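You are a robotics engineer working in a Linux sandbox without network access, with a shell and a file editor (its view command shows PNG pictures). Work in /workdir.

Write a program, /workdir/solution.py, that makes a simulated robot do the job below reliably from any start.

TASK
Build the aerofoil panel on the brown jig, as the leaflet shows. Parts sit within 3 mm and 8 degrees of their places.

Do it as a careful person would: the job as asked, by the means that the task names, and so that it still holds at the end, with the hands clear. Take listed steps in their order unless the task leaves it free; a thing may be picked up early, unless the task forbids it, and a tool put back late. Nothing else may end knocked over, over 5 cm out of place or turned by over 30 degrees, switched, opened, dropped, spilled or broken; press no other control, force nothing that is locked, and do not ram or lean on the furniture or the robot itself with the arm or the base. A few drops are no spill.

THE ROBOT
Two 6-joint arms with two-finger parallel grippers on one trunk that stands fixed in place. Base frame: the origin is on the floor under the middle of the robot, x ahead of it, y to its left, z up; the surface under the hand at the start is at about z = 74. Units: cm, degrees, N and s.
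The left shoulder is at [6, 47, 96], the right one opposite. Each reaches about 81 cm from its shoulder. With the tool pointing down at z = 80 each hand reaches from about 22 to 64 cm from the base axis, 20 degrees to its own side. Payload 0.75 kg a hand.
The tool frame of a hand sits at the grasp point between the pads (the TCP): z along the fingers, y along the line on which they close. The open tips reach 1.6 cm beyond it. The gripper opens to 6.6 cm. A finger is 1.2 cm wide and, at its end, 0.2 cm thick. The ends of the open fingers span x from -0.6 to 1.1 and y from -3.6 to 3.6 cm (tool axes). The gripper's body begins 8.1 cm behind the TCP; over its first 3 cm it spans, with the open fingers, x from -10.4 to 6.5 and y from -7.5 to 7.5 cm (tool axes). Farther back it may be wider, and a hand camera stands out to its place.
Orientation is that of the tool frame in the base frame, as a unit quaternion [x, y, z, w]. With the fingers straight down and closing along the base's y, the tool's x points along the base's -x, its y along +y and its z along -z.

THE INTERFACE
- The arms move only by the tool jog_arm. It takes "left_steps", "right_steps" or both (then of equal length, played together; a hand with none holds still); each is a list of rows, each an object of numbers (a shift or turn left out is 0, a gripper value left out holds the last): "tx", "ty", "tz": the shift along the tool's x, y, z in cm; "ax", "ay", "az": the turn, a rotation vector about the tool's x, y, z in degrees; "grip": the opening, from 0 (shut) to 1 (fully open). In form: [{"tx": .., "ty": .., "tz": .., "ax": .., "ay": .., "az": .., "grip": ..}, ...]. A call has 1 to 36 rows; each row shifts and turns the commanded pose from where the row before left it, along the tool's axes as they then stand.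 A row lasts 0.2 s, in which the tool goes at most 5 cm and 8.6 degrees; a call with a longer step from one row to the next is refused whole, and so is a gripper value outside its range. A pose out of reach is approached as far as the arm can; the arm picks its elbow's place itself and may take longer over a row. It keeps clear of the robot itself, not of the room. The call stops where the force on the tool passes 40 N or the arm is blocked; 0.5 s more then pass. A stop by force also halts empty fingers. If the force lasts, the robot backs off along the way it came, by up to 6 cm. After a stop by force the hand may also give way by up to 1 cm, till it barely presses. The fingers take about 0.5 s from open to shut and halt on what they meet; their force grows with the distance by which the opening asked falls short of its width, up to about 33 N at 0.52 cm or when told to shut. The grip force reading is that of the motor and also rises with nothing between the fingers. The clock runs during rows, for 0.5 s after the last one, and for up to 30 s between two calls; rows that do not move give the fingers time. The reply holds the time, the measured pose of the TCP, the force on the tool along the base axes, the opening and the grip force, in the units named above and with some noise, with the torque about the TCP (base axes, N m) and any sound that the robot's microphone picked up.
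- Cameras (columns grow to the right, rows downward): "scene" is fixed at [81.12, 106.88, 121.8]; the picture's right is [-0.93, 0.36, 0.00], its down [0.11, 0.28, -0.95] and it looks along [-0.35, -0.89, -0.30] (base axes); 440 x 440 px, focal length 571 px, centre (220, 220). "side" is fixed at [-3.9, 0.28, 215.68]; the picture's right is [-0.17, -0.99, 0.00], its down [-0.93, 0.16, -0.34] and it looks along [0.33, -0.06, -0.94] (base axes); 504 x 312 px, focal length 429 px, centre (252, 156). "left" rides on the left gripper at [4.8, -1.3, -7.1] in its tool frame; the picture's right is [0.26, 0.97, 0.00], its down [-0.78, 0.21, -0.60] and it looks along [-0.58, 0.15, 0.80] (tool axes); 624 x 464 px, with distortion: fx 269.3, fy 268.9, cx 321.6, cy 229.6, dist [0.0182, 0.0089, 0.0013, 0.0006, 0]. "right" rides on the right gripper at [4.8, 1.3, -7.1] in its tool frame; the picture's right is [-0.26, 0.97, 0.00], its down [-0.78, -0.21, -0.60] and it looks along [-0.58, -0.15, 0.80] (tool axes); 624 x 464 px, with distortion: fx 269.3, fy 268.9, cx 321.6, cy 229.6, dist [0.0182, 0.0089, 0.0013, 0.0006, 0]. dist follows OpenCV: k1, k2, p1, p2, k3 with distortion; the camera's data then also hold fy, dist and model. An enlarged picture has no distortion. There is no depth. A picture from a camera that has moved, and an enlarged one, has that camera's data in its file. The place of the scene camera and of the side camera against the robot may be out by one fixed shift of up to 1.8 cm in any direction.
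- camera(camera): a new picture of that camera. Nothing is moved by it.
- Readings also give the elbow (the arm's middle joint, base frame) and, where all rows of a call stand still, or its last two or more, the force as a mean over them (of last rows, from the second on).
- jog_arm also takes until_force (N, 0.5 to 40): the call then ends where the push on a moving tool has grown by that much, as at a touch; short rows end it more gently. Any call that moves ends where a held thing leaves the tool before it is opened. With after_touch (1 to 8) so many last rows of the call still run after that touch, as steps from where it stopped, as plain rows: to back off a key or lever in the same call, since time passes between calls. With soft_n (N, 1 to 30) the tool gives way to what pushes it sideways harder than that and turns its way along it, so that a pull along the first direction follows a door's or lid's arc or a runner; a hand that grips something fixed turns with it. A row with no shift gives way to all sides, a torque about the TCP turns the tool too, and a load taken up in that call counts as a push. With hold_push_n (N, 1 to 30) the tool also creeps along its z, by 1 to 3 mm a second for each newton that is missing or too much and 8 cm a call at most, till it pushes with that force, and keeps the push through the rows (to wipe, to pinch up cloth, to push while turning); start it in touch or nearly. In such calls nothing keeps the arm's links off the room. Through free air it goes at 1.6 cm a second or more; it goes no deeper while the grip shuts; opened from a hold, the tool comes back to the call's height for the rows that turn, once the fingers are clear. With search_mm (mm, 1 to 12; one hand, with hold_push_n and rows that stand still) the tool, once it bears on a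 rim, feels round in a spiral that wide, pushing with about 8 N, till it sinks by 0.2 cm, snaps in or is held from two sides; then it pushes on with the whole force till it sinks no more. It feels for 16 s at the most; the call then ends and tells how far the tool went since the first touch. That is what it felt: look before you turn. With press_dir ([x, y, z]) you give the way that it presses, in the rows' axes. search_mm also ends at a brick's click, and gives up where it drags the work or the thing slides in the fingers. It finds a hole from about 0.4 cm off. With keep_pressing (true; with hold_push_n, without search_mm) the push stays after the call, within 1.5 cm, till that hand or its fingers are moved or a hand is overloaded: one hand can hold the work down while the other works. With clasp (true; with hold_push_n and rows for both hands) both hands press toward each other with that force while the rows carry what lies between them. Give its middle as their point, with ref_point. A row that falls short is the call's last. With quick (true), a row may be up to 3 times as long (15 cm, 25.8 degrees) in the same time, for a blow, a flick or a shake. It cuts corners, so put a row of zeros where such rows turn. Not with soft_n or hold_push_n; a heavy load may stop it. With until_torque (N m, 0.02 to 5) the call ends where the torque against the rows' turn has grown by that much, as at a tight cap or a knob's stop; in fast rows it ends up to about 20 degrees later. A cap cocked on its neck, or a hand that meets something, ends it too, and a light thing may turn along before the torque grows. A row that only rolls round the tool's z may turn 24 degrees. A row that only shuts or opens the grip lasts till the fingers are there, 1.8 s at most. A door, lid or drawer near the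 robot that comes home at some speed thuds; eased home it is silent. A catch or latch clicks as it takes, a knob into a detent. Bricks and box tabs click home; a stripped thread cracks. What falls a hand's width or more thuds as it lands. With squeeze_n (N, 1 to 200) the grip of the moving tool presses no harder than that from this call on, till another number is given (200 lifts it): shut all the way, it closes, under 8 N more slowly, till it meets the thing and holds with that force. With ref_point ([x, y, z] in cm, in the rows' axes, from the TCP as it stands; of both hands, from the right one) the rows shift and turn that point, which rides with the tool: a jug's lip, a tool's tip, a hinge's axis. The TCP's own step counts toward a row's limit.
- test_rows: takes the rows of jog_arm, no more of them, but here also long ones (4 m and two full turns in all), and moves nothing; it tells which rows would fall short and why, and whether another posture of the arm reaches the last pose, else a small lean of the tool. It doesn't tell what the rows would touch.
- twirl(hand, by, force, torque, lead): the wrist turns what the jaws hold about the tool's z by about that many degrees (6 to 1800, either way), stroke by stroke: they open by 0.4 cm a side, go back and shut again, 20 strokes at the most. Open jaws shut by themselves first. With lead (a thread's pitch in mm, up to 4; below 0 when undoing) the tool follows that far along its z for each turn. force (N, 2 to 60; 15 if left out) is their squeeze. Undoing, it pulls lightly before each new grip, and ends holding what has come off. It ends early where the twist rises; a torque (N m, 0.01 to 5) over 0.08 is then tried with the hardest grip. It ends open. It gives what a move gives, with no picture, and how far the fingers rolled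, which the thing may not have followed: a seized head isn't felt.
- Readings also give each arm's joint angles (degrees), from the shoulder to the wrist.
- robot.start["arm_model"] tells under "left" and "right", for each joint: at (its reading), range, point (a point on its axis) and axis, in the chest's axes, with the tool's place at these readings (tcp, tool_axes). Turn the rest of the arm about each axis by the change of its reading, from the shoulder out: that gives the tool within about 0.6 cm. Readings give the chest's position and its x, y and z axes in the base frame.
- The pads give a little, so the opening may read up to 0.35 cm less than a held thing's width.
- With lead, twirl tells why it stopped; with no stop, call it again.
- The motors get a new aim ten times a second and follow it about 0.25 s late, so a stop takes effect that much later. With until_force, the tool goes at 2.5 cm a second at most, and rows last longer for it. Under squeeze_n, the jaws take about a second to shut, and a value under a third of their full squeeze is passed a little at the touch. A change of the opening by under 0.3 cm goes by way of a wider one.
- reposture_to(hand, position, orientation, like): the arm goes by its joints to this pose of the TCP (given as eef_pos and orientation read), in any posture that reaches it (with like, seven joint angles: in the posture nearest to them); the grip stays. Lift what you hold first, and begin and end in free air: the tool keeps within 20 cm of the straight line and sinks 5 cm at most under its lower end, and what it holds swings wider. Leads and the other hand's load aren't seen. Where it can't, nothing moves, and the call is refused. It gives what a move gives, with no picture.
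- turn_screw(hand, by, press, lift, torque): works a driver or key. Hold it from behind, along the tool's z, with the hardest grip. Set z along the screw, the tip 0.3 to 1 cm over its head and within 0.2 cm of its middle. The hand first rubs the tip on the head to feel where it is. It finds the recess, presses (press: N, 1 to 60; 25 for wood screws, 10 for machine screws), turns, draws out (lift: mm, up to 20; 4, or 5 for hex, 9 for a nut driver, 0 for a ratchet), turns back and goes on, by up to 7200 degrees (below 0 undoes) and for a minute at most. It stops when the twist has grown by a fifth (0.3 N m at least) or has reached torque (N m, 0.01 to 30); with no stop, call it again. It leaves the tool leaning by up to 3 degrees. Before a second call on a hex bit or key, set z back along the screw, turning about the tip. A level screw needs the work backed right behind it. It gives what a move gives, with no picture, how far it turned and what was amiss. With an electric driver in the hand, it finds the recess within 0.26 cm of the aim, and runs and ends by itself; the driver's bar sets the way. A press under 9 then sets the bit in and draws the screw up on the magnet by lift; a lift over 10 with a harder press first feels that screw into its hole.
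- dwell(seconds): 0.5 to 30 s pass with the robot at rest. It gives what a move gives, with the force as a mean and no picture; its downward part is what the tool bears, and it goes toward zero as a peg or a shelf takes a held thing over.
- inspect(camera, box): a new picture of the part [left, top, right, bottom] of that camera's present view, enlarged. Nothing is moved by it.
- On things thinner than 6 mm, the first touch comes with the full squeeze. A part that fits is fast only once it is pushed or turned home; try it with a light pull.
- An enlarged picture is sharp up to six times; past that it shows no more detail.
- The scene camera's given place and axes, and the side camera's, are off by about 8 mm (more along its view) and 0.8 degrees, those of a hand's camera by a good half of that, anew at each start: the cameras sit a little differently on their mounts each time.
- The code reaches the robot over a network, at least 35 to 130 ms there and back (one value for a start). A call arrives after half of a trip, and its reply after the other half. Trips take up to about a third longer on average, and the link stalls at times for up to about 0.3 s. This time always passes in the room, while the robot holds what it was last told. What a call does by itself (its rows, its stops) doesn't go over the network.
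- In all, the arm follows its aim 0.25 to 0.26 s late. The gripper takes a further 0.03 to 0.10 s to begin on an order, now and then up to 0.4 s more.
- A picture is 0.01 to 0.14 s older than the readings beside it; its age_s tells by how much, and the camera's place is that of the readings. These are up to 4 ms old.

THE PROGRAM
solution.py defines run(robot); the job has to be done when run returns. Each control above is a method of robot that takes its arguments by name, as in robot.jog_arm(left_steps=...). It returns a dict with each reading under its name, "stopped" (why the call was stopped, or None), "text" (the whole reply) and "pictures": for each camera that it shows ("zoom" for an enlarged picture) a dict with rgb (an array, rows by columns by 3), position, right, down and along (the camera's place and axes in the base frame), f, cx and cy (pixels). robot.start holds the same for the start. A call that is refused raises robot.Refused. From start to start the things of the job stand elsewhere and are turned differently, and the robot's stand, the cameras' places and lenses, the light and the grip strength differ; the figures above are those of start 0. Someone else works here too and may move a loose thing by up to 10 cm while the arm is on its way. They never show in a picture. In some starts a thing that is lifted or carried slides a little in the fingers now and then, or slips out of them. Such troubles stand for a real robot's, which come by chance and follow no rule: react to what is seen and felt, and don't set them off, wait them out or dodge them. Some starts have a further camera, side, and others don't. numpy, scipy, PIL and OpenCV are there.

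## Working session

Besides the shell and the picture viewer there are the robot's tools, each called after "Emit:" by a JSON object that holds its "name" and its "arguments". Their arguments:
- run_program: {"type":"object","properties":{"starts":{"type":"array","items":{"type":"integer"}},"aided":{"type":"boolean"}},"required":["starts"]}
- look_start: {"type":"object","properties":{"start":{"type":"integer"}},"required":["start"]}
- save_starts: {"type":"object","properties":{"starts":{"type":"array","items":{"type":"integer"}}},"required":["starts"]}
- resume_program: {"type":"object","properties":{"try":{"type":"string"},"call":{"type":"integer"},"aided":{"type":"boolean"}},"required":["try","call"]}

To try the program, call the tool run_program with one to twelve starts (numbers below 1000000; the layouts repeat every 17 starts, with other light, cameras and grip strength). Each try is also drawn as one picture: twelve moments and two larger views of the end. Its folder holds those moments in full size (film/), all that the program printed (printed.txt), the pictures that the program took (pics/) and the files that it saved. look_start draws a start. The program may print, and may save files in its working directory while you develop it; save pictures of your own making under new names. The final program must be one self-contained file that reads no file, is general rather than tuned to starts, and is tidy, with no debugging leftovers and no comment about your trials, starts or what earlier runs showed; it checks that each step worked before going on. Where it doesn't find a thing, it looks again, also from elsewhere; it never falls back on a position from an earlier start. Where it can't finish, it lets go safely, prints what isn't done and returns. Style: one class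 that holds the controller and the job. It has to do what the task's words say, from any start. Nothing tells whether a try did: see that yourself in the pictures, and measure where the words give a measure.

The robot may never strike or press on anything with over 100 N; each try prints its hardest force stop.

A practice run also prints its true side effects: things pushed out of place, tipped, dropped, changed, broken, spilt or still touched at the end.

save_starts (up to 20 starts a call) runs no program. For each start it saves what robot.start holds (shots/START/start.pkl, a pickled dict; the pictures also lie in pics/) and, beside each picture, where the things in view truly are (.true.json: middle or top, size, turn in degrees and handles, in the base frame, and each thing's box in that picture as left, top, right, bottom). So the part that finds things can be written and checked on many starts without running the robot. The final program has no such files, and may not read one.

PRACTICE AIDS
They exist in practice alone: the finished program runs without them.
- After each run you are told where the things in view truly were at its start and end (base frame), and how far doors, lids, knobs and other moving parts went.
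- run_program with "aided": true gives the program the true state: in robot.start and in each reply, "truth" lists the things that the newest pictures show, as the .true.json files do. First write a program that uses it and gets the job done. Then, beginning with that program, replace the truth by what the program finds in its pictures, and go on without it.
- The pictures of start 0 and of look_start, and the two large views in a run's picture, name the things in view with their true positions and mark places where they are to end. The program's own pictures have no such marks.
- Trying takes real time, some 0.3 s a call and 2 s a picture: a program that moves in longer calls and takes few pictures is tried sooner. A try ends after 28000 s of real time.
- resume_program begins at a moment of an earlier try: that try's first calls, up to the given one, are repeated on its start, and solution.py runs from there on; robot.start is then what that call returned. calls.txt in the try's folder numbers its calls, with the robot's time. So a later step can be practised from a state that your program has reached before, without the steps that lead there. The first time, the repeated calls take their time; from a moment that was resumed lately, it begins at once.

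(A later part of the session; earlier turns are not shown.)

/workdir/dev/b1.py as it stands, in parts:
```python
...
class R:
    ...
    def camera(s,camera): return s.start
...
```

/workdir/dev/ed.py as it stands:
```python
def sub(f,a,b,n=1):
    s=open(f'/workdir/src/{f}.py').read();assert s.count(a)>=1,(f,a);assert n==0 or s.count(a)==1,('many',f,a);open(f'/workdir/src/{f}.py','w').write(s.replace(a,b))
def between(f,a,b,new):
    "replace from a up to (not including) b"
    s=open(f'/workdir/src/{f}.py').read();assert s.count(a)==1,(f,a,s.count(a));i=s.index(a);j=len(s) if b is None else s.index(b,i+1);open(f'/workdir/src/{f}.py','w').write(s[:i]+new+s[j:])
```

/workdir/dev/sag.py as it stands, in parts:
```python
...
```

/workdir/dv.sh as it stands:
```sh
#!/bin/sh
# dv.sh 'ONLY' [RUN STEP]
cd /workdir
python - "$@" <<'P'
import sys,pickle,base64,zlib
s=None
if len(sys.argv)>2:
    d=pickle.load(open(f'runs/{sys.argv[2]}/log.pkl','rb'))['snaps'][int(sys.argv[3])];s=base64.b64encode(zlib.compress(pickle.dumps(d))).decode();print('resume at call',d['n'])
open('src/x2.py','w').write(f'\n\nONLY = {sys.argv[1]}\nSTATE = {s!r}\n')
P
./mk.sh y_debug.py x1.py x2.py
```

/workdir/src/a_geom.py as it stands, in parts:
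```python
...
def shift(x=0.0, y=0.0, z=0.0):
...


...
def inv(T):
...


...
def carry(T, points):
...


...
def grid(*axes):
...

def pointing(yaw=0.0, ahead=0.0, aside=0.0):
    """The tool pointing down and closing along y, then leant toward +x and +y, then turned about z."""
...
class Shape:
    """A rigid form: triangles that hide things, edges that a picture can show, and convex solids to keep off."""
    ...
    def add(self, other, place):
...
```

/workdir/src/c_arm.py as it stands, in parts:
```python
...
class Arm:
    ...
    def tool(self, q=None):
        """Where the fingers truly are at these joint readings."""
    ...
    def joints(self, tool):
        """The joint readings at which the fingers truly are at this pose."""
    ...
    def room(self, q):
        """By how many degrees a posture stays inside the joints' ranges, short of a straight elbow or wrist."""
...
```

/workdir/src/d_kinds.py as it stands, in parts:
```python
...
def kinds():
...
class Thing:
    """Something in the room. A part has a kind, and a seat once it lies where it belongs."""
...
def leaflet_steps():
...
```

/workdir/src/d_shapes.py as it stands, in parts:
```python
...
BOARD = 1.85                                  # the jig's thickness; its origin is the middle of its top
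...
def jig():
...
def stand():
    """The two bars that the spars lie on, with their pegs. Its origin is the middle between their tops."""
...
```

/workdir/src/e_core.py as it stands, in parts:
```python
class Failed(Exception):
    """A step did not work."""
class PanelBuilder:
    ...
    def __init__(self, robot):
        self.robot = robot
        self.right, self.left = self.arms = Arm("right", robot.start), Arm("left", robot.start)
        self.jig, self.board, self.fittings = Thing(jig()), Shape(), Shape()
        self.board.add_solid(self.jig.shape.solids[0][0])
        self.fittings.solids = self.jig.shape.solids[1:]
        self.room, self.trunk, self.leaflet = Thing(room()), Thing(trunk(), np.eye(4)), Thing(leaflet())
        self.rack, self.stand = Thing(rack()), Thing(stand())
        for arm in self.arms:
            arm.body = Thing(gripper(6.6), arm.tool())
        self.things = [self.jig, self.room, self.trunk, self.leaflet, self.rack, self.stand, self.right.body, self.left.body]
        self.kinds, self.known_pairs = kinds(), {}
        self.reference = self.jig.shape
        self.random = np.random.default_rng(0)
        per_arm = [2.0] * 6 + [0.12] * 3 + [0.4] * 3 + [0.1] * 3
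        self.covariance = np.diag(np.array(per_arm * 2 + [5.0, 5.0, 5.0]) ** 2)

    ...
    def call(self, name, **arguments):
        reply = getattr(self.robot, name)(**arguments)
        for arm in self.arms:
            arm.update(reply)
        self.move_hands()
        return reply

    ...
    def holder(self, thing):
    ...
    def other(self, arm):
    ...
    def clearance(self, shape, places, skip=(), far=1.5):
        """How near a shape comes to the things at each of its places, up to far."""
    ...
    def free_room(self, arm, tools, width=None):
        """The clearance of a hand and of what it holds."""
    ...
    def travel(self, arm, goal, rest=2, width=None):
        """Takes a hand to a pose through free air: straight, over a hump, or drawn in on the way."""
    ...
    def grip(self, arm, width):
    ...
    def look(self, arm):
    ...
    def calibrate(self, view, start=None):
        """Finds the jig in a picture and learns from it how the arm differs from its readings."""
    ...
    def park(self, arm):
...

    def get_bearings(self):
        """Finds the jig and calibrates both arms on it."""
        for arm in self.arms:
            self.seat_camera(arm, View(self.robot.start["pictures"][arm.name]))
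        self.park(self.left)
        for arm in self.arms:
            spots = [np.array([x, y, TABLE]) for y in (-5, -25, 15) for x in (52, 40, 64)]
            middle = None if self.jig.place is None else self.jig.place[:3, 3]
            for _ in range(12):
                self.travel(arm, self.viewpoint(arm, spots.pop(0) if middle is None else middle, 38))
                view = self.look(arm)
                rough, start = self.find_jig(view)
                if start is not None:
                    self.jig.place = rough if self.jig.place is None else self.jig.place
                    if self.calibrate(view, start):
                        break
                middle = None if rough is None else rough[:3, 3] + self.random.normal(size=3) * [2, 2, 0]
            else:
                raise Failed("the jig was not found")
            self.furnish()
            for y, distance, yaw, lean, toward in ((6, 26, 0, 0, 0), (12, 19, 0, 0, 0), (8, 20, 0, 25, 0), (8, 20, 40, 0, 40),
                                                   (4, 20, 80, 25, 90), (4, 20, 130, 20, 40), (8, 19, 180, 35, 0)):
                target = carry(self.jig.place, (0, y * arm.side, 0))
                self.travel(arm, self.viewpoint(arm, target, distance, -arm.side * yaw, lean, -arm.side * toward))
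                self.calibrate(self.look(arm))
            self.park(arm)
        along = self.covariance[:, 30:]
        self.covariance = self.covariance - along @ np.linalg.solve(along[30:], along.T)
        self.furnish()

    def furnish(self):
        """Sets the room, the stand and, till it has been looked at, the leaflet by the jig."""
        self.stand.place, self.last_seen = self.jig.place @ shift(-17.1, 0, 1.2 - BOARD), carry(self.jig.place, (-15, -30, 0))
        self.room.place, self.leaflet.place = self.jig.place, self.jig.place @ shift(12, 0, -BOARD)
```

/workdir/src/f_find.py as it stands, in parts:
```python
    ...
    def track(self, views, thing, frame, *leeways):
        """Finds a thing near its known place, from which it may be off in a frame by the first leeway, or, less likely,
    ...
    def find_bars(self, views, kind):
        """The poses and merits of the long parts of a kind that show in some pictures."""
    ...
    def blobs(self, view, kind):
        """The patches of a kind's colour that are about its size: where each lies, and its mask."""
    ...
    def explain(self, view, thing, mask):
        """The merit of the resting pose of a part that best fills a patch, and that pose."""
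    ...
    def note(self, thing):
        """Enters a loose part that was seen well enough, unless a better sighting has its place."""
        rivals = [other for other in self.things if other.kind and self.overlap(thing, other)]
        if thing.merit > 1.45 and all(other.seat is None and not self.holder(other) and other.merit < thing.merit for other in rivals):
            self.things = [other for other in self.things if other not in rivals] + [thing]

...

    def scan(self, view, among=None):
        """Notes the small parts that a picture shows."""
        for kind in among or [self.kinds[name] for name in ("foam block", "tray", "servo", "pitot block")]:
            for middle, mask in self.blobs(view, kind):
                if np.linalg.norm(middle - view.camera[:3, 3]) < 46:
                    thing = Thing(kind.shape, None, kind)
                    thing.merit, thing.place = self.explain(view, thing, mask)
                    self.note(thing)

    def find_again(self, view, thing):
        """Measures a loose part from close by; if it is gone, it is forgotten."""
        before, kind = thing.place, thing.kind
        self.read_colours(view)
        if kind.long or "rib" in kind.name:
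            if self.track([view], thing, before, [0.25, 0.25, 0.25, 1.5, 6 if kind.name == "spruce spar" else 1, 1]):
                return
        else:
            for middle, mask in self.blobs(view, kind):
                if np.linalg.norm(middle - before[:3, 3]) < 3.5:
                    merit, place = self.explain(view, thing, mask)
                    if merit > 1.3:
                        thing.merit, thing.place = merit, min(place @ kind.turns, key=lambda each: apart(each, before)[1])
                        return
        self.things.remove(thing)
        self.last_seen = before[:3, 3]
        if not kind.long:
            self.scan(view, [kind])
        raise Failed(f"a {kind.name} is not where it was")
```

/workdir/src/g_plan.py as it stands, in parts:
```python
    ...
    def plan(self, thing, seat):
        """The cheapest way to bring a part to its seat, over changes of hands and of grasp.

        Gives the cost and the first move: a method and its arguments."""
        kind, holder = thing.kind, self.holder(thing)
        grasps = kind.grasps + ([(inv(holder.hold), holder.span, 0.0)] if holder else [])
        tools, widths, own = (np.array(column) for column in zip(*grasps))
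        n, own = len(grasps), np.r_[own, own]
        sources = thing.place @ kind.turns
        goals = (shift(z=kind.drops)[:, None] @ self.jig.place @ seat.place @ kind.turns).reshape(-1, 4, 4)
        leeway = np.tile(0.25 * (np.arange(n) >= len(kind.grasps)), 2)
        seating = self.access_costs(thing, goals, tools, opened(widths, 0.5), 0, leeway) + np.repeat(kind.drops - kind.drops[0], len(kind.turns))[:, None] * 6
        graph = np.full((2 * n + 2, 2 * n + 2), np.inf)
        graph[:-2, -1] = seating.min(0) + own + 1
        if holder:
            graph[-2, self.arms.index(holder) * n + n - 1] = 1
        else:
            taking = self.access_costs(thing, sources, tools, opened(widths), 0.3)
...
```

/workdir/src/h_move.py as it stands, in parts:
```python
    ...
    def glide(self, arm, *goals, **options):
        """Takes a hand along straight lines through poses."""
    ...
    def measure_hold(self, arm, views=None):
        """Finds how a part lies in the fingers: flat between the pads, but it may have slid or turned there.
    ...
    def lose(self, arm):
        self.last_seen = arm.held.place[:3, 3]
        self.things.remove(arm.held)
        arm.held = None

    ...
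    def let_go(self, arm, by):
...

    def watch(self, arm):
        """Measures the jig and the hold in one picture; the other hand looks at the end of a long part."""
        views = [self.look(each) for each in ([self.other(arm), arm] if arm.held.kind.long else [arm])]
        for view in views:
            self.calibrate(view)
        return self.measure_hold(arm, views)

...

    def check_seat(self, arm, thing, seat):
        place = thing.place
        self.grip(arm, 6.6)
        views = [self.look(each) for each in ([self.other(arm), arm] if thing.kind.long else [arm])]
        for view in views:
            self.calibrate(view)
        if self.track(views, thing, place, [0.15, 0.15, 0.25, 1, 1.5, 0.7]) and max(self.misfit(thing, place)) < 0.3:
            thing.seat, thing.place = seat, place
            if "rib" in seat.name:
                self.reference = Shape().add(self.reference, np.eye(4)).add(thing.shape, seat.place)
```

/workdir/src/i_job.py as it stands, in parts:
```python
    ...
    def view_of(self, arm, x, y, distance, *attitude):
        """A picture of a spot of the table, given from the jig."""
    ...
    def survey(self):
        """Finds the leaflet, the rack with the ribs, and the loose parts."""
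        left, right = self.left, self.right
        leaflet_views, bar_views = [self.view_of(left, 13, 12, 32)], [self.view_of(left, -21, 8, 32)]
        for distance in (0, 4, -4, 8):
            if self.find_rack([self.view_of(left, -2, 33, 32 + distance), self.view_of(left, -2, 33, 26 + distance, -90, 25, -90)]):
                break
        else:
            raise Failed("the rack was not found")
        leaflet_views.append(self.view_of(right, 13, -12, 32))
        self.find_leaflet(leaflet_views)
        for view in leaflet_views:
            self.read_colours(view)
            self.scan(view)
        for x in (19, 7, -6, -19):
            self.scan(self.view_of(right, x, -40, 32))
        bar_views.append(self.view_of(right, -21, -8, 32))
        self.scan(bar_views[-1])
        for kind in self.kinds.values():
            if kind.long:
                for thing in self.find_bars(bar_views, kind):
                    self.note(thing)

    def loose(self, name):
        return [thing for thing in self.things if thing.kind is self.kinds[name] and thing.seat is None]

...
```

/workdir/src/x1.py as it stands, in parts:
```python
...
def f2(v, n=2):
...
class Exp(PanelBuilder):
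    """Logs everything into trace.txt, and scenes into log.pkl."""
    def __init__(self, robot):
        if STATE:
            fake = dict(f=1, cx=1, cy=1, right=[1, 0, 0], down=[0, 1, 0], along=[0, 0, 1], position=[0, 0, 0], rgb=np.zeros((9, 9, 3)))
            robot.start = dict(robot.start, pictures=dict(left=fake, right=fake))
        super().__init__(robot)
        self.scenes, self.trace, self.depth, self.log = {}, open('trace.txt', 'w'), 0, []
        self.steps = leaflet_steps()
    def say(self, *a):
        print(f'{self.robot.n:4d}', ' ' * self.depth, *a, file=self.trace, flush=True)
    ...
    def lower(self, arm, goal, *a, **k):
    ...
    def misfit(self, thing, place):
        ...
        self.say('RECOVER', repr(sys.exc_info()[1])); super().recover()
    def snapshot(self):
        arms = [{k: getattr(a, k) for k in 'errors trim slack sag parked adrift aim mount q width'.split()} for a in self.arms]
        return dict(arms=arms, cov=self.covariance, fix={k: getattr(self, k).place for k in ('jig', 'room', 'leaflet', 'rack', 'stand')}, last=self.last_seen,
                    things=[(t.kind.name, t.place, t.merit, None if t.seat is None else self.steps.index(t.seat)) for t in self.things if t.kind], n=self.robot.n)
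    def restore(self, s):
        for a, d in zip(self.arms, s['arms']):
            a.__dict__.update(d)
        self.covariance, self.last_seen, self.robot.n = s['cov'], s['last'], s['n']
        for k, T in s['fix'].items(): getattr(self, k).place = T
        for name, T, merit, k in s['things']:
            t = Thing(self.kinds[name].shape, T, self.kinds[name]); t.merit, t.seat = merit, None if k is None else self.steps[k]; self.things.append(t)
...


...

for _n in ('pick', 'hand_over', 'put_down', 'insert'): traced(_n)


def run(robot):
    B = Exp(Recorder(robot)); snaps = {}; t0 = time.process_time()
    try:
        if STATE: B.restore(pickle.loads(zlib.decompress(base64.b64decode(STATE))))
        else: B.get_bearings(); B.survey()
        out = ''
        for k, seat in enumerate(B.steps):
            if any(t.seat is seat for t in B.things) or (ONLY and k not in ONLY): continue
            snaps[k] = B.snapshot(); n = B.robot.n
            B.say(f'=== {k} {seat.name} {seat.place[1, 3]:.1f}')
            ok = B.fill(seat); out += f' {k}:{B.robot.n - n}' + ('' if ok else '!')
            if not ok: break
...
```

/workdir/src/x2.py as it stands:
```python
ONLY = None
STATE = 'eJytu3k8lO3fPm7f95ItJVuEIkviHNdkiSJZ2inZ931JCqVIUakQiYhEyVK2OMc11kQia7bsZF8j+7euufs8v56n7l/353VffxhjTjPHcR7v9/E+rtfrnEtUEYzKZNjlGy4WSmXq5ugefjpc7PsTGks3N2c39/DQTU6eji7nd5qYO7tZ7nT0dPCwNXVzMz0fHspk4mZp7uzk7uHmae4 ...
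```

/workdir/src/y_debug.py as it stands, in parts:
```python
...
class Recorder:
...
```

```bash
cd /workdir; cat runs/025_start0/trace.txt | grep -v "grip . 6.6" | cut -c1-250; ls runs/025_start0 runs/025_start0/film
```

```text
 629  === 16 servo 0.0
 649  note servo 2.16 [10.12 -10.88 -1.80][.2 .2 178.8] True
 649  PICK right tip[.0 .0 2.0] z[-.3 .0 -1.0] cam[-1.0 .0 .3]
 651   again 2.14 [.01 .00 .01 .02 -.18 .21]
 652   steady 0 [.08 .10 .36] [.2 -.2 .1]
 654   steady 1 [-.05 -.04 .03] [-.1 .2 .1]
 655   grip r 0 -> 2.2 33.5
 657   track r ok [.66 .65] [.06 -.02 -.09][.1 -2.8 .7] @ [10.11 -10.99 3.21][4.6 -.0 177.7]
 657  PUT_DOWN right 
 659   track r ok [.69 .66] [.06 -.01 -.13][-.2 -3.0 .6] @ [-8.11 -26.76 1.96][.8 .1 .2]
 663   lower [-.05 -.09 .67 s-0.1] [.00 -.09 .62 s0.2] [.02 -.07 .61 s0.6]
 664   grip r 3.7 -> 3.7 0.0
 665  PICK right tip[-.0 .0 1.8] z[.0 .3 -1.0] cam[-.0 1.0 .3]
 667   again 2.30 [-.18 .08 -.10 .18 -.09 .90]
 669   steady 1 [.12 .06 -.41] [.1 -.4 -.1]
 671   steady 1 [-.02 -.03 .01] [-.1 .2 -.2]
 672   grip r 0 -> 1.1 33.0
 674   track r ok [.83 .73] [-.01 -.01 -.15][.0 .4 .4] @ [-7.86 -26.78 3.60][1.1 -.8 1.2]
 674  INSERT right 
 677   track r ok [.84 .74] [.01 -.00 -.22][.2 .7 .4] @ [-.11 -.07 2.89][.1 .7 -.1]
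 677   steady 0 [.12 -.07 .43] [.1 .7 -.1]
 678   track r ok [.81 .73] [.02 -.00 -.23][.3 .6 .5] @ [-.11 -.08 2.88][.1 .7 -.1]
 680   steady 2 [.02 .02 -.00] [.1 -.1 -.0]
 688   lower [.06 .13 2.18 s0.2] [-.08 .05 1.75 s0.2] [-.09 .07 1.39 s0.2] [.01 -.04 .91 s0.1] [.05 -.11 .52 s0.1] [.05 .04 .22 s0.2] [.06 .09 .22 s0.5] [.07 .14 .19 s0.8]
 689   track r ok [.84 .76] [.02 .00 -.23][.2 .8 .3] @ [-.14 .18 .08][.7 -.4 .3]
 689   misfit [.17 .09]
 690   grip r 1.7 -> 1.72 0.1
 693   track r ok [.90 .83] [.04 .05 -.13][-.3 .5 .4] @ [-.16 .05 -.13][-.3 .5 .4]
 693   misfit [.08 -.13]
 693  === 17 spruce spar 0.0
 693  PICK right tip[.0 .0 -.3] z[.0 .0 -1.0] cam[-.0 1.0 .0]
 695   track r ok [1.00 .99] [-.09 .00 -.05][.3 4.3 -.1] @ [-23.25 -.57 -1.41][-3.3 -.4 -177.5]
 695   again 1.96 [-.09 .00 -.05 .29 4.25 -.09]
 696   steady 0 [-.04 -.15 -.02] [-.4 .1 .0]
 699   steady 2 [-.07 -.07 -.05] [-.3 .2 .1]
 700   grip r 0 -> 0.68 33.1
 702   track r ok [.81 .80] [-.03 .01 .02][-.1 -.2 .0] @ [-23.11 -.59 3.86][-2.9 .4 -176.9]
 702  INSERT right 
 708   track l ok [.89 .86] [-.01 .01 -.01][-.2 -.1 .0] @ [-3.27 .02 4.16][.4 .2 .0]
 708   steady 0 [.02 .01 .26] [.4 .2 .0]
 710   track l ok [.89 .84] [-.02 .01 -.01][-.2 -.0 .0] @ [-3.28 -.01 4.15][.4 .1 -.0]
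 714   steady 4 [-.06 -.00 -.14] [.1 .1 .0]
 720   lower [.07 .08 1.44 s0.3] [-.02 -.09 .97 s0.3] [.03 -.06 .65 s0.3] [.04 .04 .18 s0.2] [.07 .04 .17 s0.5] [.08 .04 .17 s0.7]
 722   track l ok [.90 .87] [.01 -.00 .06][.1 -.1 .0] @ [-3.25 .08 2.18][.1 .2 .0]
 722   misfit [.09 .01]
 723   grip r 1.3 -> 1.28 0.1
 727   track l ok [.98 .94] [.04 .08 -.01][.1 .6 .0] @ [-3.25 .08 2.19][.1 .6 .0]
 727   misfit [.09 .01]
 727  === 18 carbon tube 0.0
 727  PICK right tip[.0 4.6 -.4] z[.0 .0 -1.0] cam[-.0 -1.0 -.0]
 730   track r ok [.99 .97] [.07 .02 -.02][-.1 -.0 .0] @ [-17.07 .01 -.25][-.3 -.0 .0]
 730   again 1.76 [.07 .02 -.02 -.11 -.00 .02]
 731   steady 0 [-.05 .06 .10] [.2 .4 .2]
 735   steady 3 [.00 .09 .09] [.1 -.2 -.0]
 736   grip r 0 -> 0.66 32.8
 738   track r ok [.96 .86] [-.03 .00 .02][-.0 .1 .1] @ [-16.98 .24 4.85][.3 -.5 -.2]
 738  INSERT right 
 743   track l ok [.93 .90] [.09 -.00 .03][.0 -.3 .1] @ [2.91 .08 3.58][22.9 -.8 -178.4]
 743   steady 0 [-.01 .09 .35] [-.5 .4 .1]
 745   track l ok [.93 .89] [.09 -.00 .03][.0 -.3 .1] @ [2.90 .06 3.56][22.8 -.8 -178.4]
 747   steady 2 [-.03 .02 -.00] [.0 -.0 -.1]
 754   lower [-.01 .03 1.49 s0.1] [-.09 -.01 .84 s-0.1] [.03 -.03 .53 s-0.0] [.08 .09 .30 s0.1] [.04 .07 .12 s0.3] [.04 .08 .13 s0.6] [.05 .10 .10 s0.7]
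 756   track l ok [.88 .85] [.12 .01 .13][.0 -1.0 -.2] @ [3.01 .15 1.22][23.7 -.7 -178.4]
 756   misfit [.17 -.02]
 757   grip r 1.3 -> 1.28 0.0
 761   track l ok [.98 .93] [.03 -.14 -.01][.1 -.0 .0] @ [2.90 .14 1.36][23.5 -.1 -178.5]
 761   misfit [.15 .01]
 761  === 19 pitot block 0.0
 761  PICK right tip[.4 .0 3.0] z[.0 .0 -1.0] cam[1.0 .0 .0]
 764   again 2.00 [-.10 .12 -.20 1.09 .09 .75]
 765   steady 0 [-.18 .14 -.25] [-.1 .5 -.2]
 767   steady 1 [-.02 -.02 .04] [.1 -.1 .2]
 768   grip r 0 -> 0.48 33.0
 770   track r ok [.77 .74] [.08 -.00 -.16][-.1 -.3 -.5] @ [-7.24 -40.10 3.54][-.2 .8 32.4]
 770  INSERT right 
 774   track r ok [.82 .70] [.08 -.01 -.21][-.5 .0 .2] @ [-5.91 .10 4.10][-.0 -.5 -.8]
 775   steady 1 [.06 -.02 .05] [-.2 -.2 -.1]
 776   track r ok [.84 .75] [.12 .02 -.30][-.0 .2 -.0] @ [-5.89 -.04 3.63][.3 -.4 .2]
 778   steady 2 [-.02 -.05 -.10] [-.1 .3 .3]
 788   lower [.10 .05 3.01 s0.0] [.01 .00 2.61 s0.0] [-.01 .02 2.08 s-0.1] [-.03 -.02 1.74 s-0.0] [-.11 .10 1.22 s-0.1] [.12 -.06 .89 s-0.1] [-.01 -.15 .56 s0.0] [.09 .07 .32 s0.2] [.06 .03 .19 s0.4] [.05 .05 .20 s0.7]
 789   track r ok [.86 .79] [.05 .01 -.10][-1.0 2.5 -.3] @ [-5.85 .02 -.15][-.8 -2.4 .1]
 789   misfit [.10 -.07]
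 790   grip r 1.1 -> 1.1 0.4
 793   track r ok [.93 .85] [.02 .07 -.06][.7 -.2 .1] @ [-5.98 .07 -.06][.7 -.2 .1]
 793   misfit [.06 -.04]
runs/025_start0:
calls.txt
film
film.png
log.pkl
pics
printed.txt
solution.py
trace.txt

runs/025_start0/film:
00_0s.png
01_43s.png
02_89s.png
03_139s.png
04_203s.png
05_289s.png
06_396s.png
07_547s.png
08_755s.png
09_890s.png
10_1042s.png
11_1216s.png
```

View /workdir/runs/025_start0/film.png

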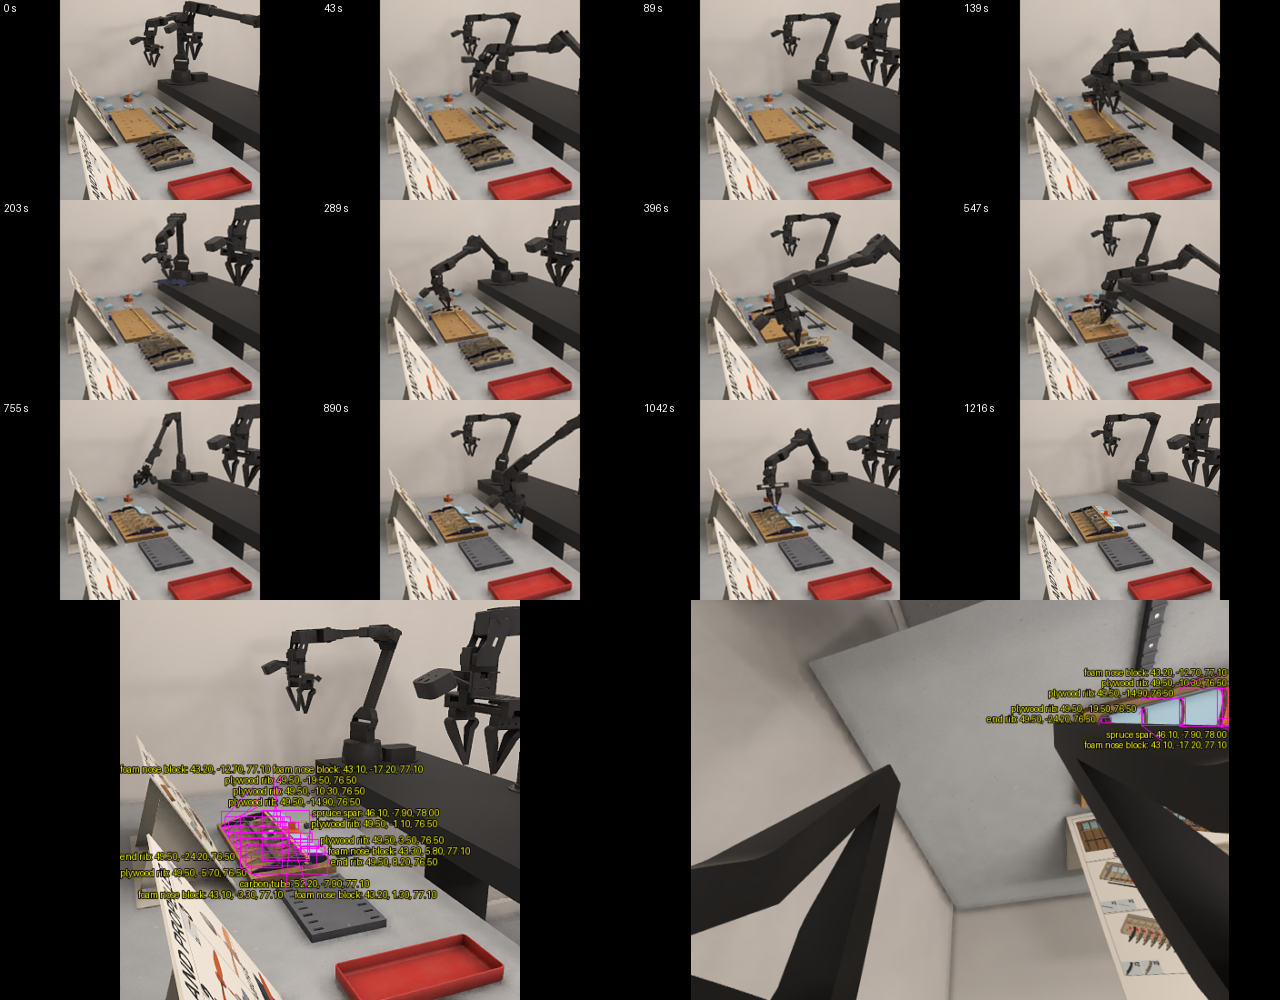

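```bash
cd /workdir/dev; python - <<'P'
from ed import *
sub('e_core','''        reply = getattr(self.robot, name)(**arguments)
''','''        try:
            reply = getattr(self.robot, name)(**arguments)
        except self.robot.Refused as refusal:
            raise Failed(f"a call was refused: {refusal}")
''')
sub('e_core','''        self.kinds, self.known_pairs = kinds(), {}
''','''        self.kinds, self.steps, self.known_pairs = kinds(), leaflet_steps(), {}
        self.hints = []         # kinds of parts, each with a spot that is worth a closer look
        self.failures = 0       # in the present step
''')
sub('e_core','''self.stand.place, self.last_seen = self.jig.place @ shift(-17.1, 0, 1.2 - BOARD), carry(self.jig.place, (-15, -30, 0))''','''self.stand.place = self.jig.place @ shift(-17.1, 0, 1.2 - BOARD)''')
between('f_find','    def scan(','    def find_again','''    def scan(self, view, among=None):
        """Notes the small parts that a picture shows, and the spots that only look like one."""
        for kind in among or [self.kinds[name] for name in ("foam block", "tray", "servo", "pitot block")]:
            for middle, mask in self.blobs(view, kind):
                thing = Thing(kind.shape, None, kind)
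                if np.linalg.norm(middle - view.camera[:3, 3]) < 46:
                    thing.merit, thing.place = self.explain(view, thing, mask)
                if thing.merit > 1.6:
                    self.note(thing)
                else:
                    self.hints.append((kind, middle))

    def forget(self, thing):
        self.things.remove(thing)
        self.hints.append((thing.kind, thing.place[:3, 3]))

''')
sub('f_find','''        if thing.merit > 1.45 and all(''','''        if thing.merit > 1.5 and all(''')
sub('f_find','if merit > 1.3:','if merit > 1.5:')
sub('f_find','''        self.things.remove(thing)
        self.last_seen = before[:3, 3]
''','''        self.forget(thing)
''')
sub('h_move','''        self.last_seen = arm.held.place[:3, 3]
        self.things.remove(arm.held)
''','''        self.forget(arm.held)
''')
sub('g_plan','''        n, own = len(grasps), np.r_[own, own]
''','''        n, own = len(grasps), np.r_[own, own]
        own = own + np.random.default_rng(self.failures).random(2 * n) * min(2.5 * self.failures, 12)     # try other ways after a failure
''')
sub('h_move','''    def watch(''','''    def set_aside(self, arm):
        """Lets go of whatever a hand holds just above a free part of the table."""
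        x, y, yaw = grid(np.arange(-21, 16, 3), np.arange(-48, 46, 3), np.arange(0, 360, 45))
        depth = max(carry(arm.hold, arm.held.shape.cloud)[:, 2].max(), 1.7)
        tools = self.jig.place @ shift(x, y, depth + 0.4 - BOARD) @ pointing(yaw)
        tools = tools[arm.room(arm.joints(tools)) > 8]
        tools = tools[np.argsort(np.linalg.norm(tools[:, :3, 3] - carry(self.jig.place, (-5, 30 * arm.side, 0)), axis=1))]
        self.park(self.other(arm))
        for some in np.array_split(tools, 30):
            some = some[self.clearance(arm.held.shape, shift(z=1.6) @ some @ arm.hold, [arm.held, arm.body], 1.9) >= 1.9]
            some = some[self.free_room(arm, shift(z=1.2) @ some) > 1.4] if len(some) else some
            if len(some):
                self.travel(arm, shift(z=5) @ some[0])
                self.glide(arm, shift(z=1.2) @ some[0])
                self.lower(arm, some[0], 0.35)
                self.forget(arm.held)
                return self.let_go(arm, 2.5)
        raise Failed("there is no room to put a part down")

    def watch(''')
between('i_job','    def loose(',None,'''    def loose(self, kind):
        return [thing for thing in self.things if thing.kind is kind and thing.seat is None]

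    def next_hint(self, kind):
        """The newest spot, in the jig's frame, that hinted at a kind of part and has no known part on it."""
        for k, (hinted, spot) in reversed(list(enumerate(self.hints))):
            if hinted is kind:
                del self.hints[k]
                if all(np.linalg.norm(carry(thing.place, thing.shape.cloud.mean(0)) - spot) > 2.5 for thing in self.things if thing.kind and not thing.seat):
                    return carry(inv(self.jig.place), spot)[:2]
        return None

    def search(self, kind, count=1):
        """Looks for parts of a kind till so many are known: closely where there were hints, then all over the table."""
        spots = np.array([(x, y) for x in (-20, -7, 6, 19) for y in (-44, -28, -10, 10, 28) if x < 15 or abs(y) > 20], float)
        spots, here, views = list(spots + self.random.normal(size=spots.shape) * 2), np.array([0, -20]), []
        while spots and len(self.loose(kind)) < count:
            hint = self.next_hint(kind) if len(views) % 3 < 2 else None
            here = spots.pop(np.linalg.norm(spots - here, axis=1).argmin()) if hint is None else hint
            try:
                views.append(self.view_of(self.left if here[1] > 8 else self.right, *here, 33 if kind.long else 26 if hint is None else 21))
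            except Failed:
                continue
            if kind.long:
                for thing in self.find_bars(views[-3:], kind):
                    self.note(thing)
            else:
                self.scan(views[-1], [kind])

    def recover(self):
        """Takes the hands up from whatever they are at, and puts aside a part whose hold can't be made out."""
        for arm in self.arms:
            try:
                if self.free_room(arm, arm.tool()[None])[0] < 1.4:
                    self.glide(arm, shift(z=5) @ arm.tool())
                if arm.held:
                    try:
                        self.measure_hold(arm)
                    except Failed:
                        if arm.held:
                            self.set_aside(arm)
            except Failed as failure:
                print(failure)

    def advance(self, seat):
        """Makes the next move toward a filled seat."""
        kind = self.kinds[seat.name]
        self.search(kind)
        parts = [arm.held for arm in self.arms if arm.held] or self.loose(kind)
        if not parts:
            raise Failed(f"no {seat.name} was found")
        _, move, arguments = min((self.plan(part, seat) for part in parts), key=lambda plan: plan[0])
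        if move is None:
            for part in parts if self.failures % 2 else ():
                self.set_aside(self.holder(part)) if self.holder(part) else self.forget(part)
            raise Failed(f"there is no way to bring a {seat.name} to its place")
        move(*arguments)

    def filled(self, seat):
        return any(thing.seat is seat for thing in self.things)

    def fill(self, seat):
        """Brings a part to a seat, move by move, with a new plan after each."""
        self.failures = 0
        for _ in range(40):
            try:
                self.advance(seat)
            except Failed as failure:
                print(failure)
                self.recover()
                self.failures += 1
            if self.filled(seat):
                return
            if self.failures > 9:
                break
        raise Failed(f"gave up on the {seat.name}")

    def check_panel(self):
        """Looks the finished panel over from both ends; a part that is not where it belongs loses its seat."""
        views = []
        for arm in self.arms:
            for y, lean in ((11, 0), (2, 15)):
                views.append(self.view_of(arm, -1, y * arm.side, 25, 0, lean, 0))
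                self.calibrate(views[-1])
        for thing in [thing for thing in self.things if thing.seat]:
            place = thing.place
            nearest = sorted(views, key=lambda view: np.linalg.norm(view.camera[:3, 3] - place[:3, 3]))
            if not self.sits(views[::2] if thing.kind.long else nearest[:2], thing, place):
                thing.seat = None

    def leave(self):
        """Lets go of everything and takes the hands clear."""
        for arm in self.arms:
            try:
                if arm.held:
                    self.set_aside(arm)
                self.park(arm)
            except Failed as failure:
                print(failure)

    def build(self):
        try:
            self.get_bearings()
            self.survey()
            for seat in self.steps:
                self.fill(seat)
            self.check_panel()
        except Failed as failure:
            print(failure)
        self.leave()
        missing = [f"{seat.name} (part {k + 1})" for k, seat in enumerate(self.steps) if not self.filled(seat)]
        print("Not done: " + ", ".join(missing) if missing else "The panel is built.")
''')
sub('i_job','''                for thing in self.find_bars(bar_views, kind):
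                    self.note(thing)
''','''                for thing in self.find_bars(bar_views, kind):
                    self.note(thing)
        for name, kind in self.kinds.items():
            self.search(kind, sum(seat.name == name for seat in self.steps))
''')
between('h_move','    def check_seat(',None,'''    def sits(self, views, thing, place):
        """Measures a part that should be at a place, and tells whether it is."""
        thing.place = place
        if self.track(views, thing, place, [0.15, 0.15, 0.25, 1, 1.5, 0.7]) and max(self.misfit(thing, place)) < 0.3:
            thing.place = place
        else:
            return False
        return True

    def check_seat(self, arm, thing, seat):
        self.grip(arm, 6.6)
        views = [self.look(each) for each in ([self.other(arm), arm] if thing.kind.long else [arm])]
        for view in views:
            self.calibrate(view)
        if self.sits(views, thing, thing.place):
            thing.seat = seat
            if "rib" in seat.name:
                self.reference = Shape().add(self.reference, np.eye(4)).add(thing.shape, seat.place)
''')
sub('x1',"        self.steps = leaflet_steps()\n","        self.snaps, self.out = {}, ''\n")
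sub('x1',", last=self.last_seen",", hints=[(k.name, p) for k, p in self.hints]")
sub('x1',"self.covariance, self.last_seen, self.robot.n = s['cov'], s['last'], s['n']","self.covariance, self.hints, self.robot.n = s['cov'], [(self.kinds[k], p) for k, p in s.get('hints', [])], s['n']")
sub('x1',"'put_down', 'insert')","'put_down', 'insert', 'set_aside')")
sub('x1',"    def snapshot(self):","""    def get_bearings(self):
        if STATE: self.restore(pickle.loads(zlib.decompress(base64.b64decode(STATE))))
        else: super().get_bearings()
    def survey(self):
        if not STATE: super().survey(); self.out += f' s:{self.robot.n}'
    def search(self, kind, count=1):
        if len(self.loose(kind)) < count: self.say('SEARCH', kind.name, count)
        super().search(kind, count)
    def check_panel(self):
        self.snaps[20] = self.snapshot(); self.say('=== 20 check'); super().check_panel()
    def fill(self, seat):
        k = self.steps.index(seat)
        if self.filled(seat) or (ONLY and k not in ONLY): return
        self.snaps.setdefault(k, self.snapshot()); n = self.robot.n; self.say(f'=== {k} {seat.name} {seat.place[1, 3]:.1f}')
        try: super().fill(seat)
        finally:
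            if self.robot.n - n > 60 or self.failures: self.out += f' {k}:{self.robot.n - n}' + '!' * self.failures
    def snapshot(self):""")
between('x1','def run(robot):',None,'''def run(robot):
    import io, contextlib
    B = Exp(Recorder(robot)); t0 = time.process_time(); text = io.StringIO()
    try:
        with contextlib.redirect_stdout(text): B.build()
    except Exception:
        traceback.print_exc(limit=-3, file=sys.stdout)
    print('jig', f2(B.jig.place[:2, 3], 1), B.out, f'cpu {time.process_time() - t0:.0f}', text.getvalue().strip().split('\\n')[-1][:70])
    pickle.dump(dict(log=B.log, scenes=B.scenes, snaps=B.snaps), open('log.pkl', 'wb'))
''')
P
cat > ../src/z_run.py <<'P'


def run(robot):
    PanelBuilder(robot).build()
P
python sag.py 024_start0 025_start0; cd ..; ./dv.sh None
```

```text
96 [-0.02 -1.24 -0.51  0.01  0.11 -0.08] [0.25 0.5  0.61 0.27 0.37 0.44]
0 [0.0, -0.0619] 0.236   0 [0.0, 0.0, 0.0, -0.0619] 0.236   
1 [0.0249, -0.1749] 0.331   1 [0.0215, -0.0123, 0.0281, -0.1363] 0.32   
2 [0.0179, 0.0066] 0.605   2 [0.0, 0.0453, -0.0257, -0.0135] 0.599   
3 [0.0557, -0.0484] 0.235   3 [0.0, 691464182.2988, 0.0554, -0.0464] 0.234   
4 [0.0371, 0.0077] 0.365   4 [0.0, -493379111.2463, 0.0358, 0.0072] 0.364   
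5 [0.0, 0.255] 0.35   5 [0.0, 0.0, 0.0, 0.255] 0.35   
```

Emit:
{"name": "run_program", "arguments": {"starts": [1,2,3,4]}}

```text
start 1: the program ran to its end; ended at 1122 s after 783 calls; force stops 0; side effects: none; picture: runs/026_start1/film.png
truly, at the start (base frame, cm): plywood rib middle [48.0, 34.1, 76.3], turned -90.0 degrees; plywood rib middle [48.0, 31.5, 76.3], turned -90.0 degrees; end rib middle [48.0, 28.9, 76.3], turned -90.0 degrees; plywood rib middle [48.0, 26.3, 76.3], turned -90.0 degrees; plywood rib middle [48.0, 23.7, 76.3], turned -90.0 degrees; plywood rib middle [48.0, 21.1, 76.3], turned -90.0 degrees; end rib middle [48.0, 18.5, 76.3], turned -90.0 degrees; plywood rib middle [48.0, 15.9, 76.3], turned -90.0 degrees; spruce spar middle [26.6, -11.5, 74.4], turned -90.0 degrees; spruce spar middle [37.1, -3.7, 75.1], turned -93.0 degrees; carbon tube middle [32.2, -8.0, 75.6], turned -90.0 degrees; foam nose block middle [59.4, -41.7, 75.3], turned 14.0 degrees; foam nose block middle [51.4, -33.9, 75.3], turned 23.0 degrees; foam nose block middle [50.3, -50.4, 75.3], turned -97.0 degrees; foam nose block middle [33.4, -30.4, 75.3], turned 157.0 degrees; foam nose block middle [49.1, -43.2, 75.3], turned -142.0 degrees
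truly, at the end (base frame, cm): plywood rib middle [49.5, -14.9, 76.5], turned -90.0 degrees; plywood rib middle [49.5, -10.3, 76.5], turned -90.0 degrees; end rib middle [49.5, 8.2, 76.5], turned -90.0 degrees; plywood rib middle [49.5, 3.5, 76.5], turned -90.0 degrees; plywood rib middle [49.5, -1.1, 76.5], turned -90.0 degrees; plywood rib middle [49.5, -5.7, 76.5], turned -90.0 degrees; end rib middle [49.5, -24.2, 76.5], turned -90.0 degrees; plywood rib middle [49.5, -19.5, 76.5], turned -90.0 degrees; spruce spar middle [26.6, -11.5, 74.4], turned -90.0 degrees; spruce spar middle [46.0, -7.9, 76.2], turned -90.0 degrees; carbon tube middle [32.2, -8.0, 75.6], turned -90.0 degrees; foam nose block middle [43.1, -21.9, 77.1], turned -90.0 degrees; foam nose block middle [43.3, -17.3, 77.1], turned -90.0 degrees; foam nose block middle [47.6, -52.9, 75.3], turned -70.0 degrees; foam nose block middle [43.0, -12.5, 77.1], turned -90.0 degrees; foam nose block middle [49.1, -43.2, 75.3], turned -142.0 degrees
jig [48.8 -8.0]  s:58 11:315!!!!!!!!!! cpu 102 Not done: foam block (part 12), foam block (part 13), foam block (part

start 2: the program ran to its end; ended at 1153 s after 774 calls; force stops 0; side effects: none; picture: runs/026_start2/film.png
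truly, at the start (base frame, cm): plywood rib middle [58.0, 34.1, 76.3], turned -90.0 degrees; plywood rib middle [58.0, 31.5, 76.3], turned -90.0 degrees; end rib middle [58.0, 28.9, 76.3], turned -90.0 degrees; plywood rib middle [58.0, 26.3, 76.3], turned -90.0 degrees; plywood rib middle [58.0, 23.7, 76.3], turned -90.0 degrees; plywood rib middle [58.0, 21.1, 76.3], turned -90.0 degrees; end rib middle [58.0, 18.5, 76.3], turned -90.0 degrees; plywood rib middle [58.0, 15.9, 76.3], turned -90.0 degrees; spruce spar middle [39.1, -8.0, 75.6], turned -90.0 degrees; spruce spar middle [47.1, -8.5, 74.4], turned -91.0 degrees; carbon tube middle [42.2, -8.0, 75.6], turned -90.0 degrees; foam nose block middle [40.7, -38.4, 75.3], turned 92.0 degrees; foam nose block middle [64.8, -36.8, 75.3], turned 75.0 degrees; foam nose block middle [46.2, -45.0, 75.3], turned -103.0 degrees; foam nose block middle [68.5, -46.1, 75.3], turned -94.0 degrees; foam nose block middle [54.4, -42.7, 75.3], turned 21.0 degrees
truly, at the end (base frame, cm): plywood rib middle [59.5, -19.5, 76.5], turned -90.0 degrees; plywood rib middle [59.5, -14.9, 76.5], turned -90.0 degrees; end rib middle [59.5, 8.2, 76.5], turned -90.0 degrees; plywood rib middle [59.5, -10.3, 76.5], turned -90.0 degrees; plywood rib middle [59.5, -5.7, 76.5], turned -90.0 degrees; plywood rib middle [59.5, 3.5, 76.5], turned -90.0 degrees; end rib middle [59.5, -24.2, 76.5], turned -90.0 degrees; plywood rib middle [59.5, -1.1, 76.5], turned -90.0 degrees; spruce spar middle [56.0, -8.0, 76.2], turned -90.0 degrees; spruce spar middle [47.1, -8.5, 74.4], turned -91.0 degrees; carbon tube middle [42.2, -8.0, 75.6], turned -90.0 degrees; foam nose block middle [53.3, -12.7, 77.1], turned -90.0 degrees; foam nose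 block middle [53.3, 1.3, 77.1], turned -90.0 degrees; foam nose block middle [53.1, 5.9, 77.1], turned -90.0 degrees; foam nose block middle [53.2, -3.3, 77.1], turned -90.0 degrees; foam nose block middle [53.3, -21.9, 77.1], turned -90.0 degrees
jig [58.8 -7.5]  s:60 15:146!!!!!!!!!! cpu 85 Not done: tray (part 16), servo (part 17), spruce spar (part 18), carb

start 3: the program ran to its end; ended at 1578 s after 1047 calls; force stops 0; side effects: none; picture: runs/026_start3/film.png
truly, at the start (base frame, cm): plywood rib middle [53.0, 34.1, 76.3], turned -90.0 degrees; plywood rib middle [53.0, 31.5, 76.3], turned -90.0 degrees; end rib middle [53.0, 28.9, 76.3], turned -90.0 degrees; plywood rib middle [53.0, 26.3, 76.3], turned -90.0 degrees; plywood rib middle [53.0, 23.7, 76.3], turned -90.0 degrees; plywood rib middle [53.0, 21.1, 76.3], turned -90.0 degrees; end rib middle [53.0, 18.5, 76.3], turned -90.0 degrees; plywood rib middle [53.0, 15.9, 76.3], turned -90.0 degrees; spruce spar middle [34.1, -8.0, 75.6], turned -90.0 degrees; spruce spar middle [40.1, -8.0, 75.6], turned -90.0 degrees; carbon tube middle [37.2, -8.0, 75.6], turned -90.0 degrees; foam nose block middle [37.8, -54.2, 75.3], turned -110.0 degrees; foam nose block middle [65.4, -48.1, 75.3], turned 8.0 degrees; foam nose block middle [71.2, -41.3, 75.3], turned 74.0 degrees; foam nose block middle [38.9, -32.4, 75.3], turned -36.0 degrees; foam nose block middle [50.8, -31.0, 75.3], turned 15.0 degrees
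truly, at the end (base frame, cm): plywood rib middle [54.5, -14.9, 76.5], turned -90.0 degrees; plywood rib middle [54.5, -10.3, 76.5], turned -90.0 degrees; end rib middle [54.5, 8.2, 76.5], turned -90.0 degrees; plywood rib middle [54.5, 3.5, 76.5], turned -90.0 degrees; plywood rib middle [54.5, -5.7, 76.5], turned -90.0 degrees; plywood rib middle [54.5, -1.1, 76.5], turned -90.0 degrees; end rib middle [54.5, -24.2, 76.5], turned -90.0 degrees; plywood rib middle [54.5, -19.5, 76.5], turned -90.0 degrees; spruce spar middle [51.0, -7.9, 76.2], turned 90.0 degrees; spruce spar middle [40.1, -8.0, 75.6], turned -90.0 degrees; carbon tube middle [37.2, -8.0, 75.6], turned -90.0 degrees; foam nose block middle [48.1, -12.6, 77.1], turned -90.0 degrees; foam nose block middle [48.4, 1.2, 77.1], turned -90.0 degrees; foam nose block middle [48.3, -3.5, 77.1], turned -90.0 degrees; foam nose block middle [48.3, -17.3, 77.1], turned -90.0 degrees; foam nose block middle [48.2, -21.8, 77.1], turned -90.0 degrees
jig [54.5 -7.9]  s:58 3:49! 4:53!!! 5:50! 10:382!!!!!! 12:54!! 13:59!! 14:60!!!!!!!!!! cpu 123 Not done: foam block (part 15), tray (part 16), servo (part 17), spruc

start 4: the program ran to its end; ended at 1198 s after 801 calls; force stops 0; side effects: none; picture: runs/026_start4/film.png
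truly, at the start (base frame, cm): plywood rib middle [48.0, 29.1, 76.3], turned -90.0 degrees; plywood rib middle [48.0, 26.5, 76.3], turned -90.0 degrees; end rib middle [48.0, 23.9, 76.3], turned -90.0 degrees; plywood rib middle [48.0, 21.3, 76.3], turned -90.0 degrees; plywood rib middle [48.0, 18.7, 76.3], turned -90.0 degrees; plywood rib middle [48.0, 16.1, 76.3], turned -90.0 degrees; end rib middle [48.0, 13.5, 76.3], turned -90.0 degrees; plywood rib middle [48.0, 10.9, 76.3], turned -90.0 degrees; spruce spar middle [26.6, -12.8, 74.4], turned -90.0 degrees; spruce spar middle [35.1, -13.0, 75.6], turned -90.0 degrees; carbon tube middle [32.2, -13.0, 75.6], turned -90.0 degrees; foam nose block middle [38.3, -37.6, 75.3], turned -64.0 degrees; foam nose block middle [47.6, -39.5, 75.3], turned -142.0 degrees; foam nose block middle [53.9, -49.3, 75.3], turned -145.0 degrees; foam nose block middle [61.5, -35.7, 75.3], turned 69.0 degrees; foam nose block middle [67.4, -49.1, 75.3], turned -56.0 degrees
truly, at the end (base frame, cm): plywood rib middle [49.5, -10.7, 76.5], turned -90.0 degrees; plywood rib middle [49.5, -15.3, 76.5], turned -90.0 degrees; end rib middle [49.5, 3.2, 76.5], turned -90.0 degrees; plywood rib middle [49.5, -1.5, 76.5], turned -90.0 degrees; plywood rib middle [49.5, -19.9, 76.5], turned -90.0 degrees; plywood rib middle [49.5, -6.1, 76.5], turned -90.0 degrees; end rib middle [49.5, -29.2, 76.5], turned -90.0 degrees; plywood rib middle [49.5, -24.5, 76.5], turned -90.0 degrees; spruce spar middle [46.0, -13.0, 76.2], turned -90.0 degrees; spruce spar middle [46.1, -13.1, 78.0], turned 90.0 degrees; carbon tube middle [52.2, -13.0, 77.1], turned -90.0 degrees; foam nose block middle [43.2, 0.9, 77.1], turned -90.0 degrees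; foam nose block middle [43.2, -17.7, 77.1], turned -90.0 degrees; foam nose block middle [43.3, -22.3, 77.1], turned -90.0 degrees; foam nose block middle [43.2, -8.3, 77.1], turned -90.0 degrees; foam nose block middle [43.3, -3.7, 77.1], turned -90.0 degrees
jig [49.5 -12.9]  s:58 1:50!! 13:38!! cpu 89 Not done: spruce spar (part 1)
```

```bash
cd /workdir; cat > dev/t.sh <<'P'
#!/bin/sh
# t.sh RUN from to [width]: the trace between two calls;  t.sh RUN: failures
cd /workdir/runs
if [ -z "$2" ]; then grep -h "RECOVER\|STOP\|SEARCH\|ASIDE" $1/trace.txt | sed "s/RECOVER Failed//" | cut -c1-170
else awk -v a=$2 -v b=$3 '$1>=a && $1<=b' $1/trace.txt | grep -v "grip . 6.6" | cut -c1-${4:-170}; fi
P
chmod +x dev/t.sh; for s in 1 2 3 4; do echo "-- $s"; dev/t.sh 026_start$s; done
```

```text
-- 1
 544  ('the foam block does not go in')
 595  ('the foam block does not go in')
 605  ('the right arm has no free way')
 605  ('the right arm has no free way')
 605  ('the right arm has no free way')
 605  ('the right arm has no free way')
 605  ('the right arm has no free way')
 660  ('the foam block does not go in')
 710  ('the foam block does not go in')
 774  ('the foam block does not go in')
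 776  SET_ASIDE right 
-- 2
 700  ('the fingers did not close on a part')
 711  ('the fingers did not close on a part')
 719  ('the fingers did not close on a part')
 727  ('the fingers did not close on a part')
 738  ('the fingers did not close on a part')
 740  ('a tray is not where it was')
 740  SEARCH tray 1
 744  ('a tray is not where it was')
 744  SEARCH tray 1
 756  ('a tray is not where it was')
 756  SEARCH tray 1
 771  ('the fingers did not close on a part')
 773  ('a tray is not where it was')
-- 3
 200  ('the right arm has no free way')
 237  ("a pose is out of the left arm's reach")
 237  ("a pose is out of the left arm's reach")
 237  ("a pose is out of the left arm's reach")
 301  ('the right arm has no free way')
 545  ('the foam block does not go in')
 623  ('the foam block does not go in')
 675  ('the foam block does not go in')
 747  ('the foam block does not go in')
 765  ('the right arm does not get to a pose')
 825  ('the right arm does not get to a pose')
 875  ('a foam block is not where it was')
 891  ('the right arm has no free way')
 936  ('the fingers did not close on a part')
 938  ('a foam block is not where it was')
 986  SEARCH foam block 1
 996  ('a foam block is not where it was')
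 996  SEARCH foam block 1
1004  ('there is no way to bring a foam block to its place')
1004  SEARCH foam block 1
1008  ('there is no way to bring a foam block to its place')
1008  ('there is no way to bring a foam block to its place')
1008  SEARCH foam block 1
1012  ('there is no way to bring a foam block to its place')
1012  ('there is no way to bring a foam block to its place')
1012  SEARCH foam block 1
1020  ('a foam block is not where it was')
1020  SEARCH foam block 1
1028  ('a foam block is not where it was')
1028  SEARCH foam block 1
1036  ('a foam block is not where it was')
1036  SEARCH foam block 1
1046  ('a foam block is not where it was')
-- 4
  99  ('the right arm has no free way')
 101  ('the right arm has no free way')
 552  ('the fingers did not close on a part')
 554  ('a foam block is not where it was')
```

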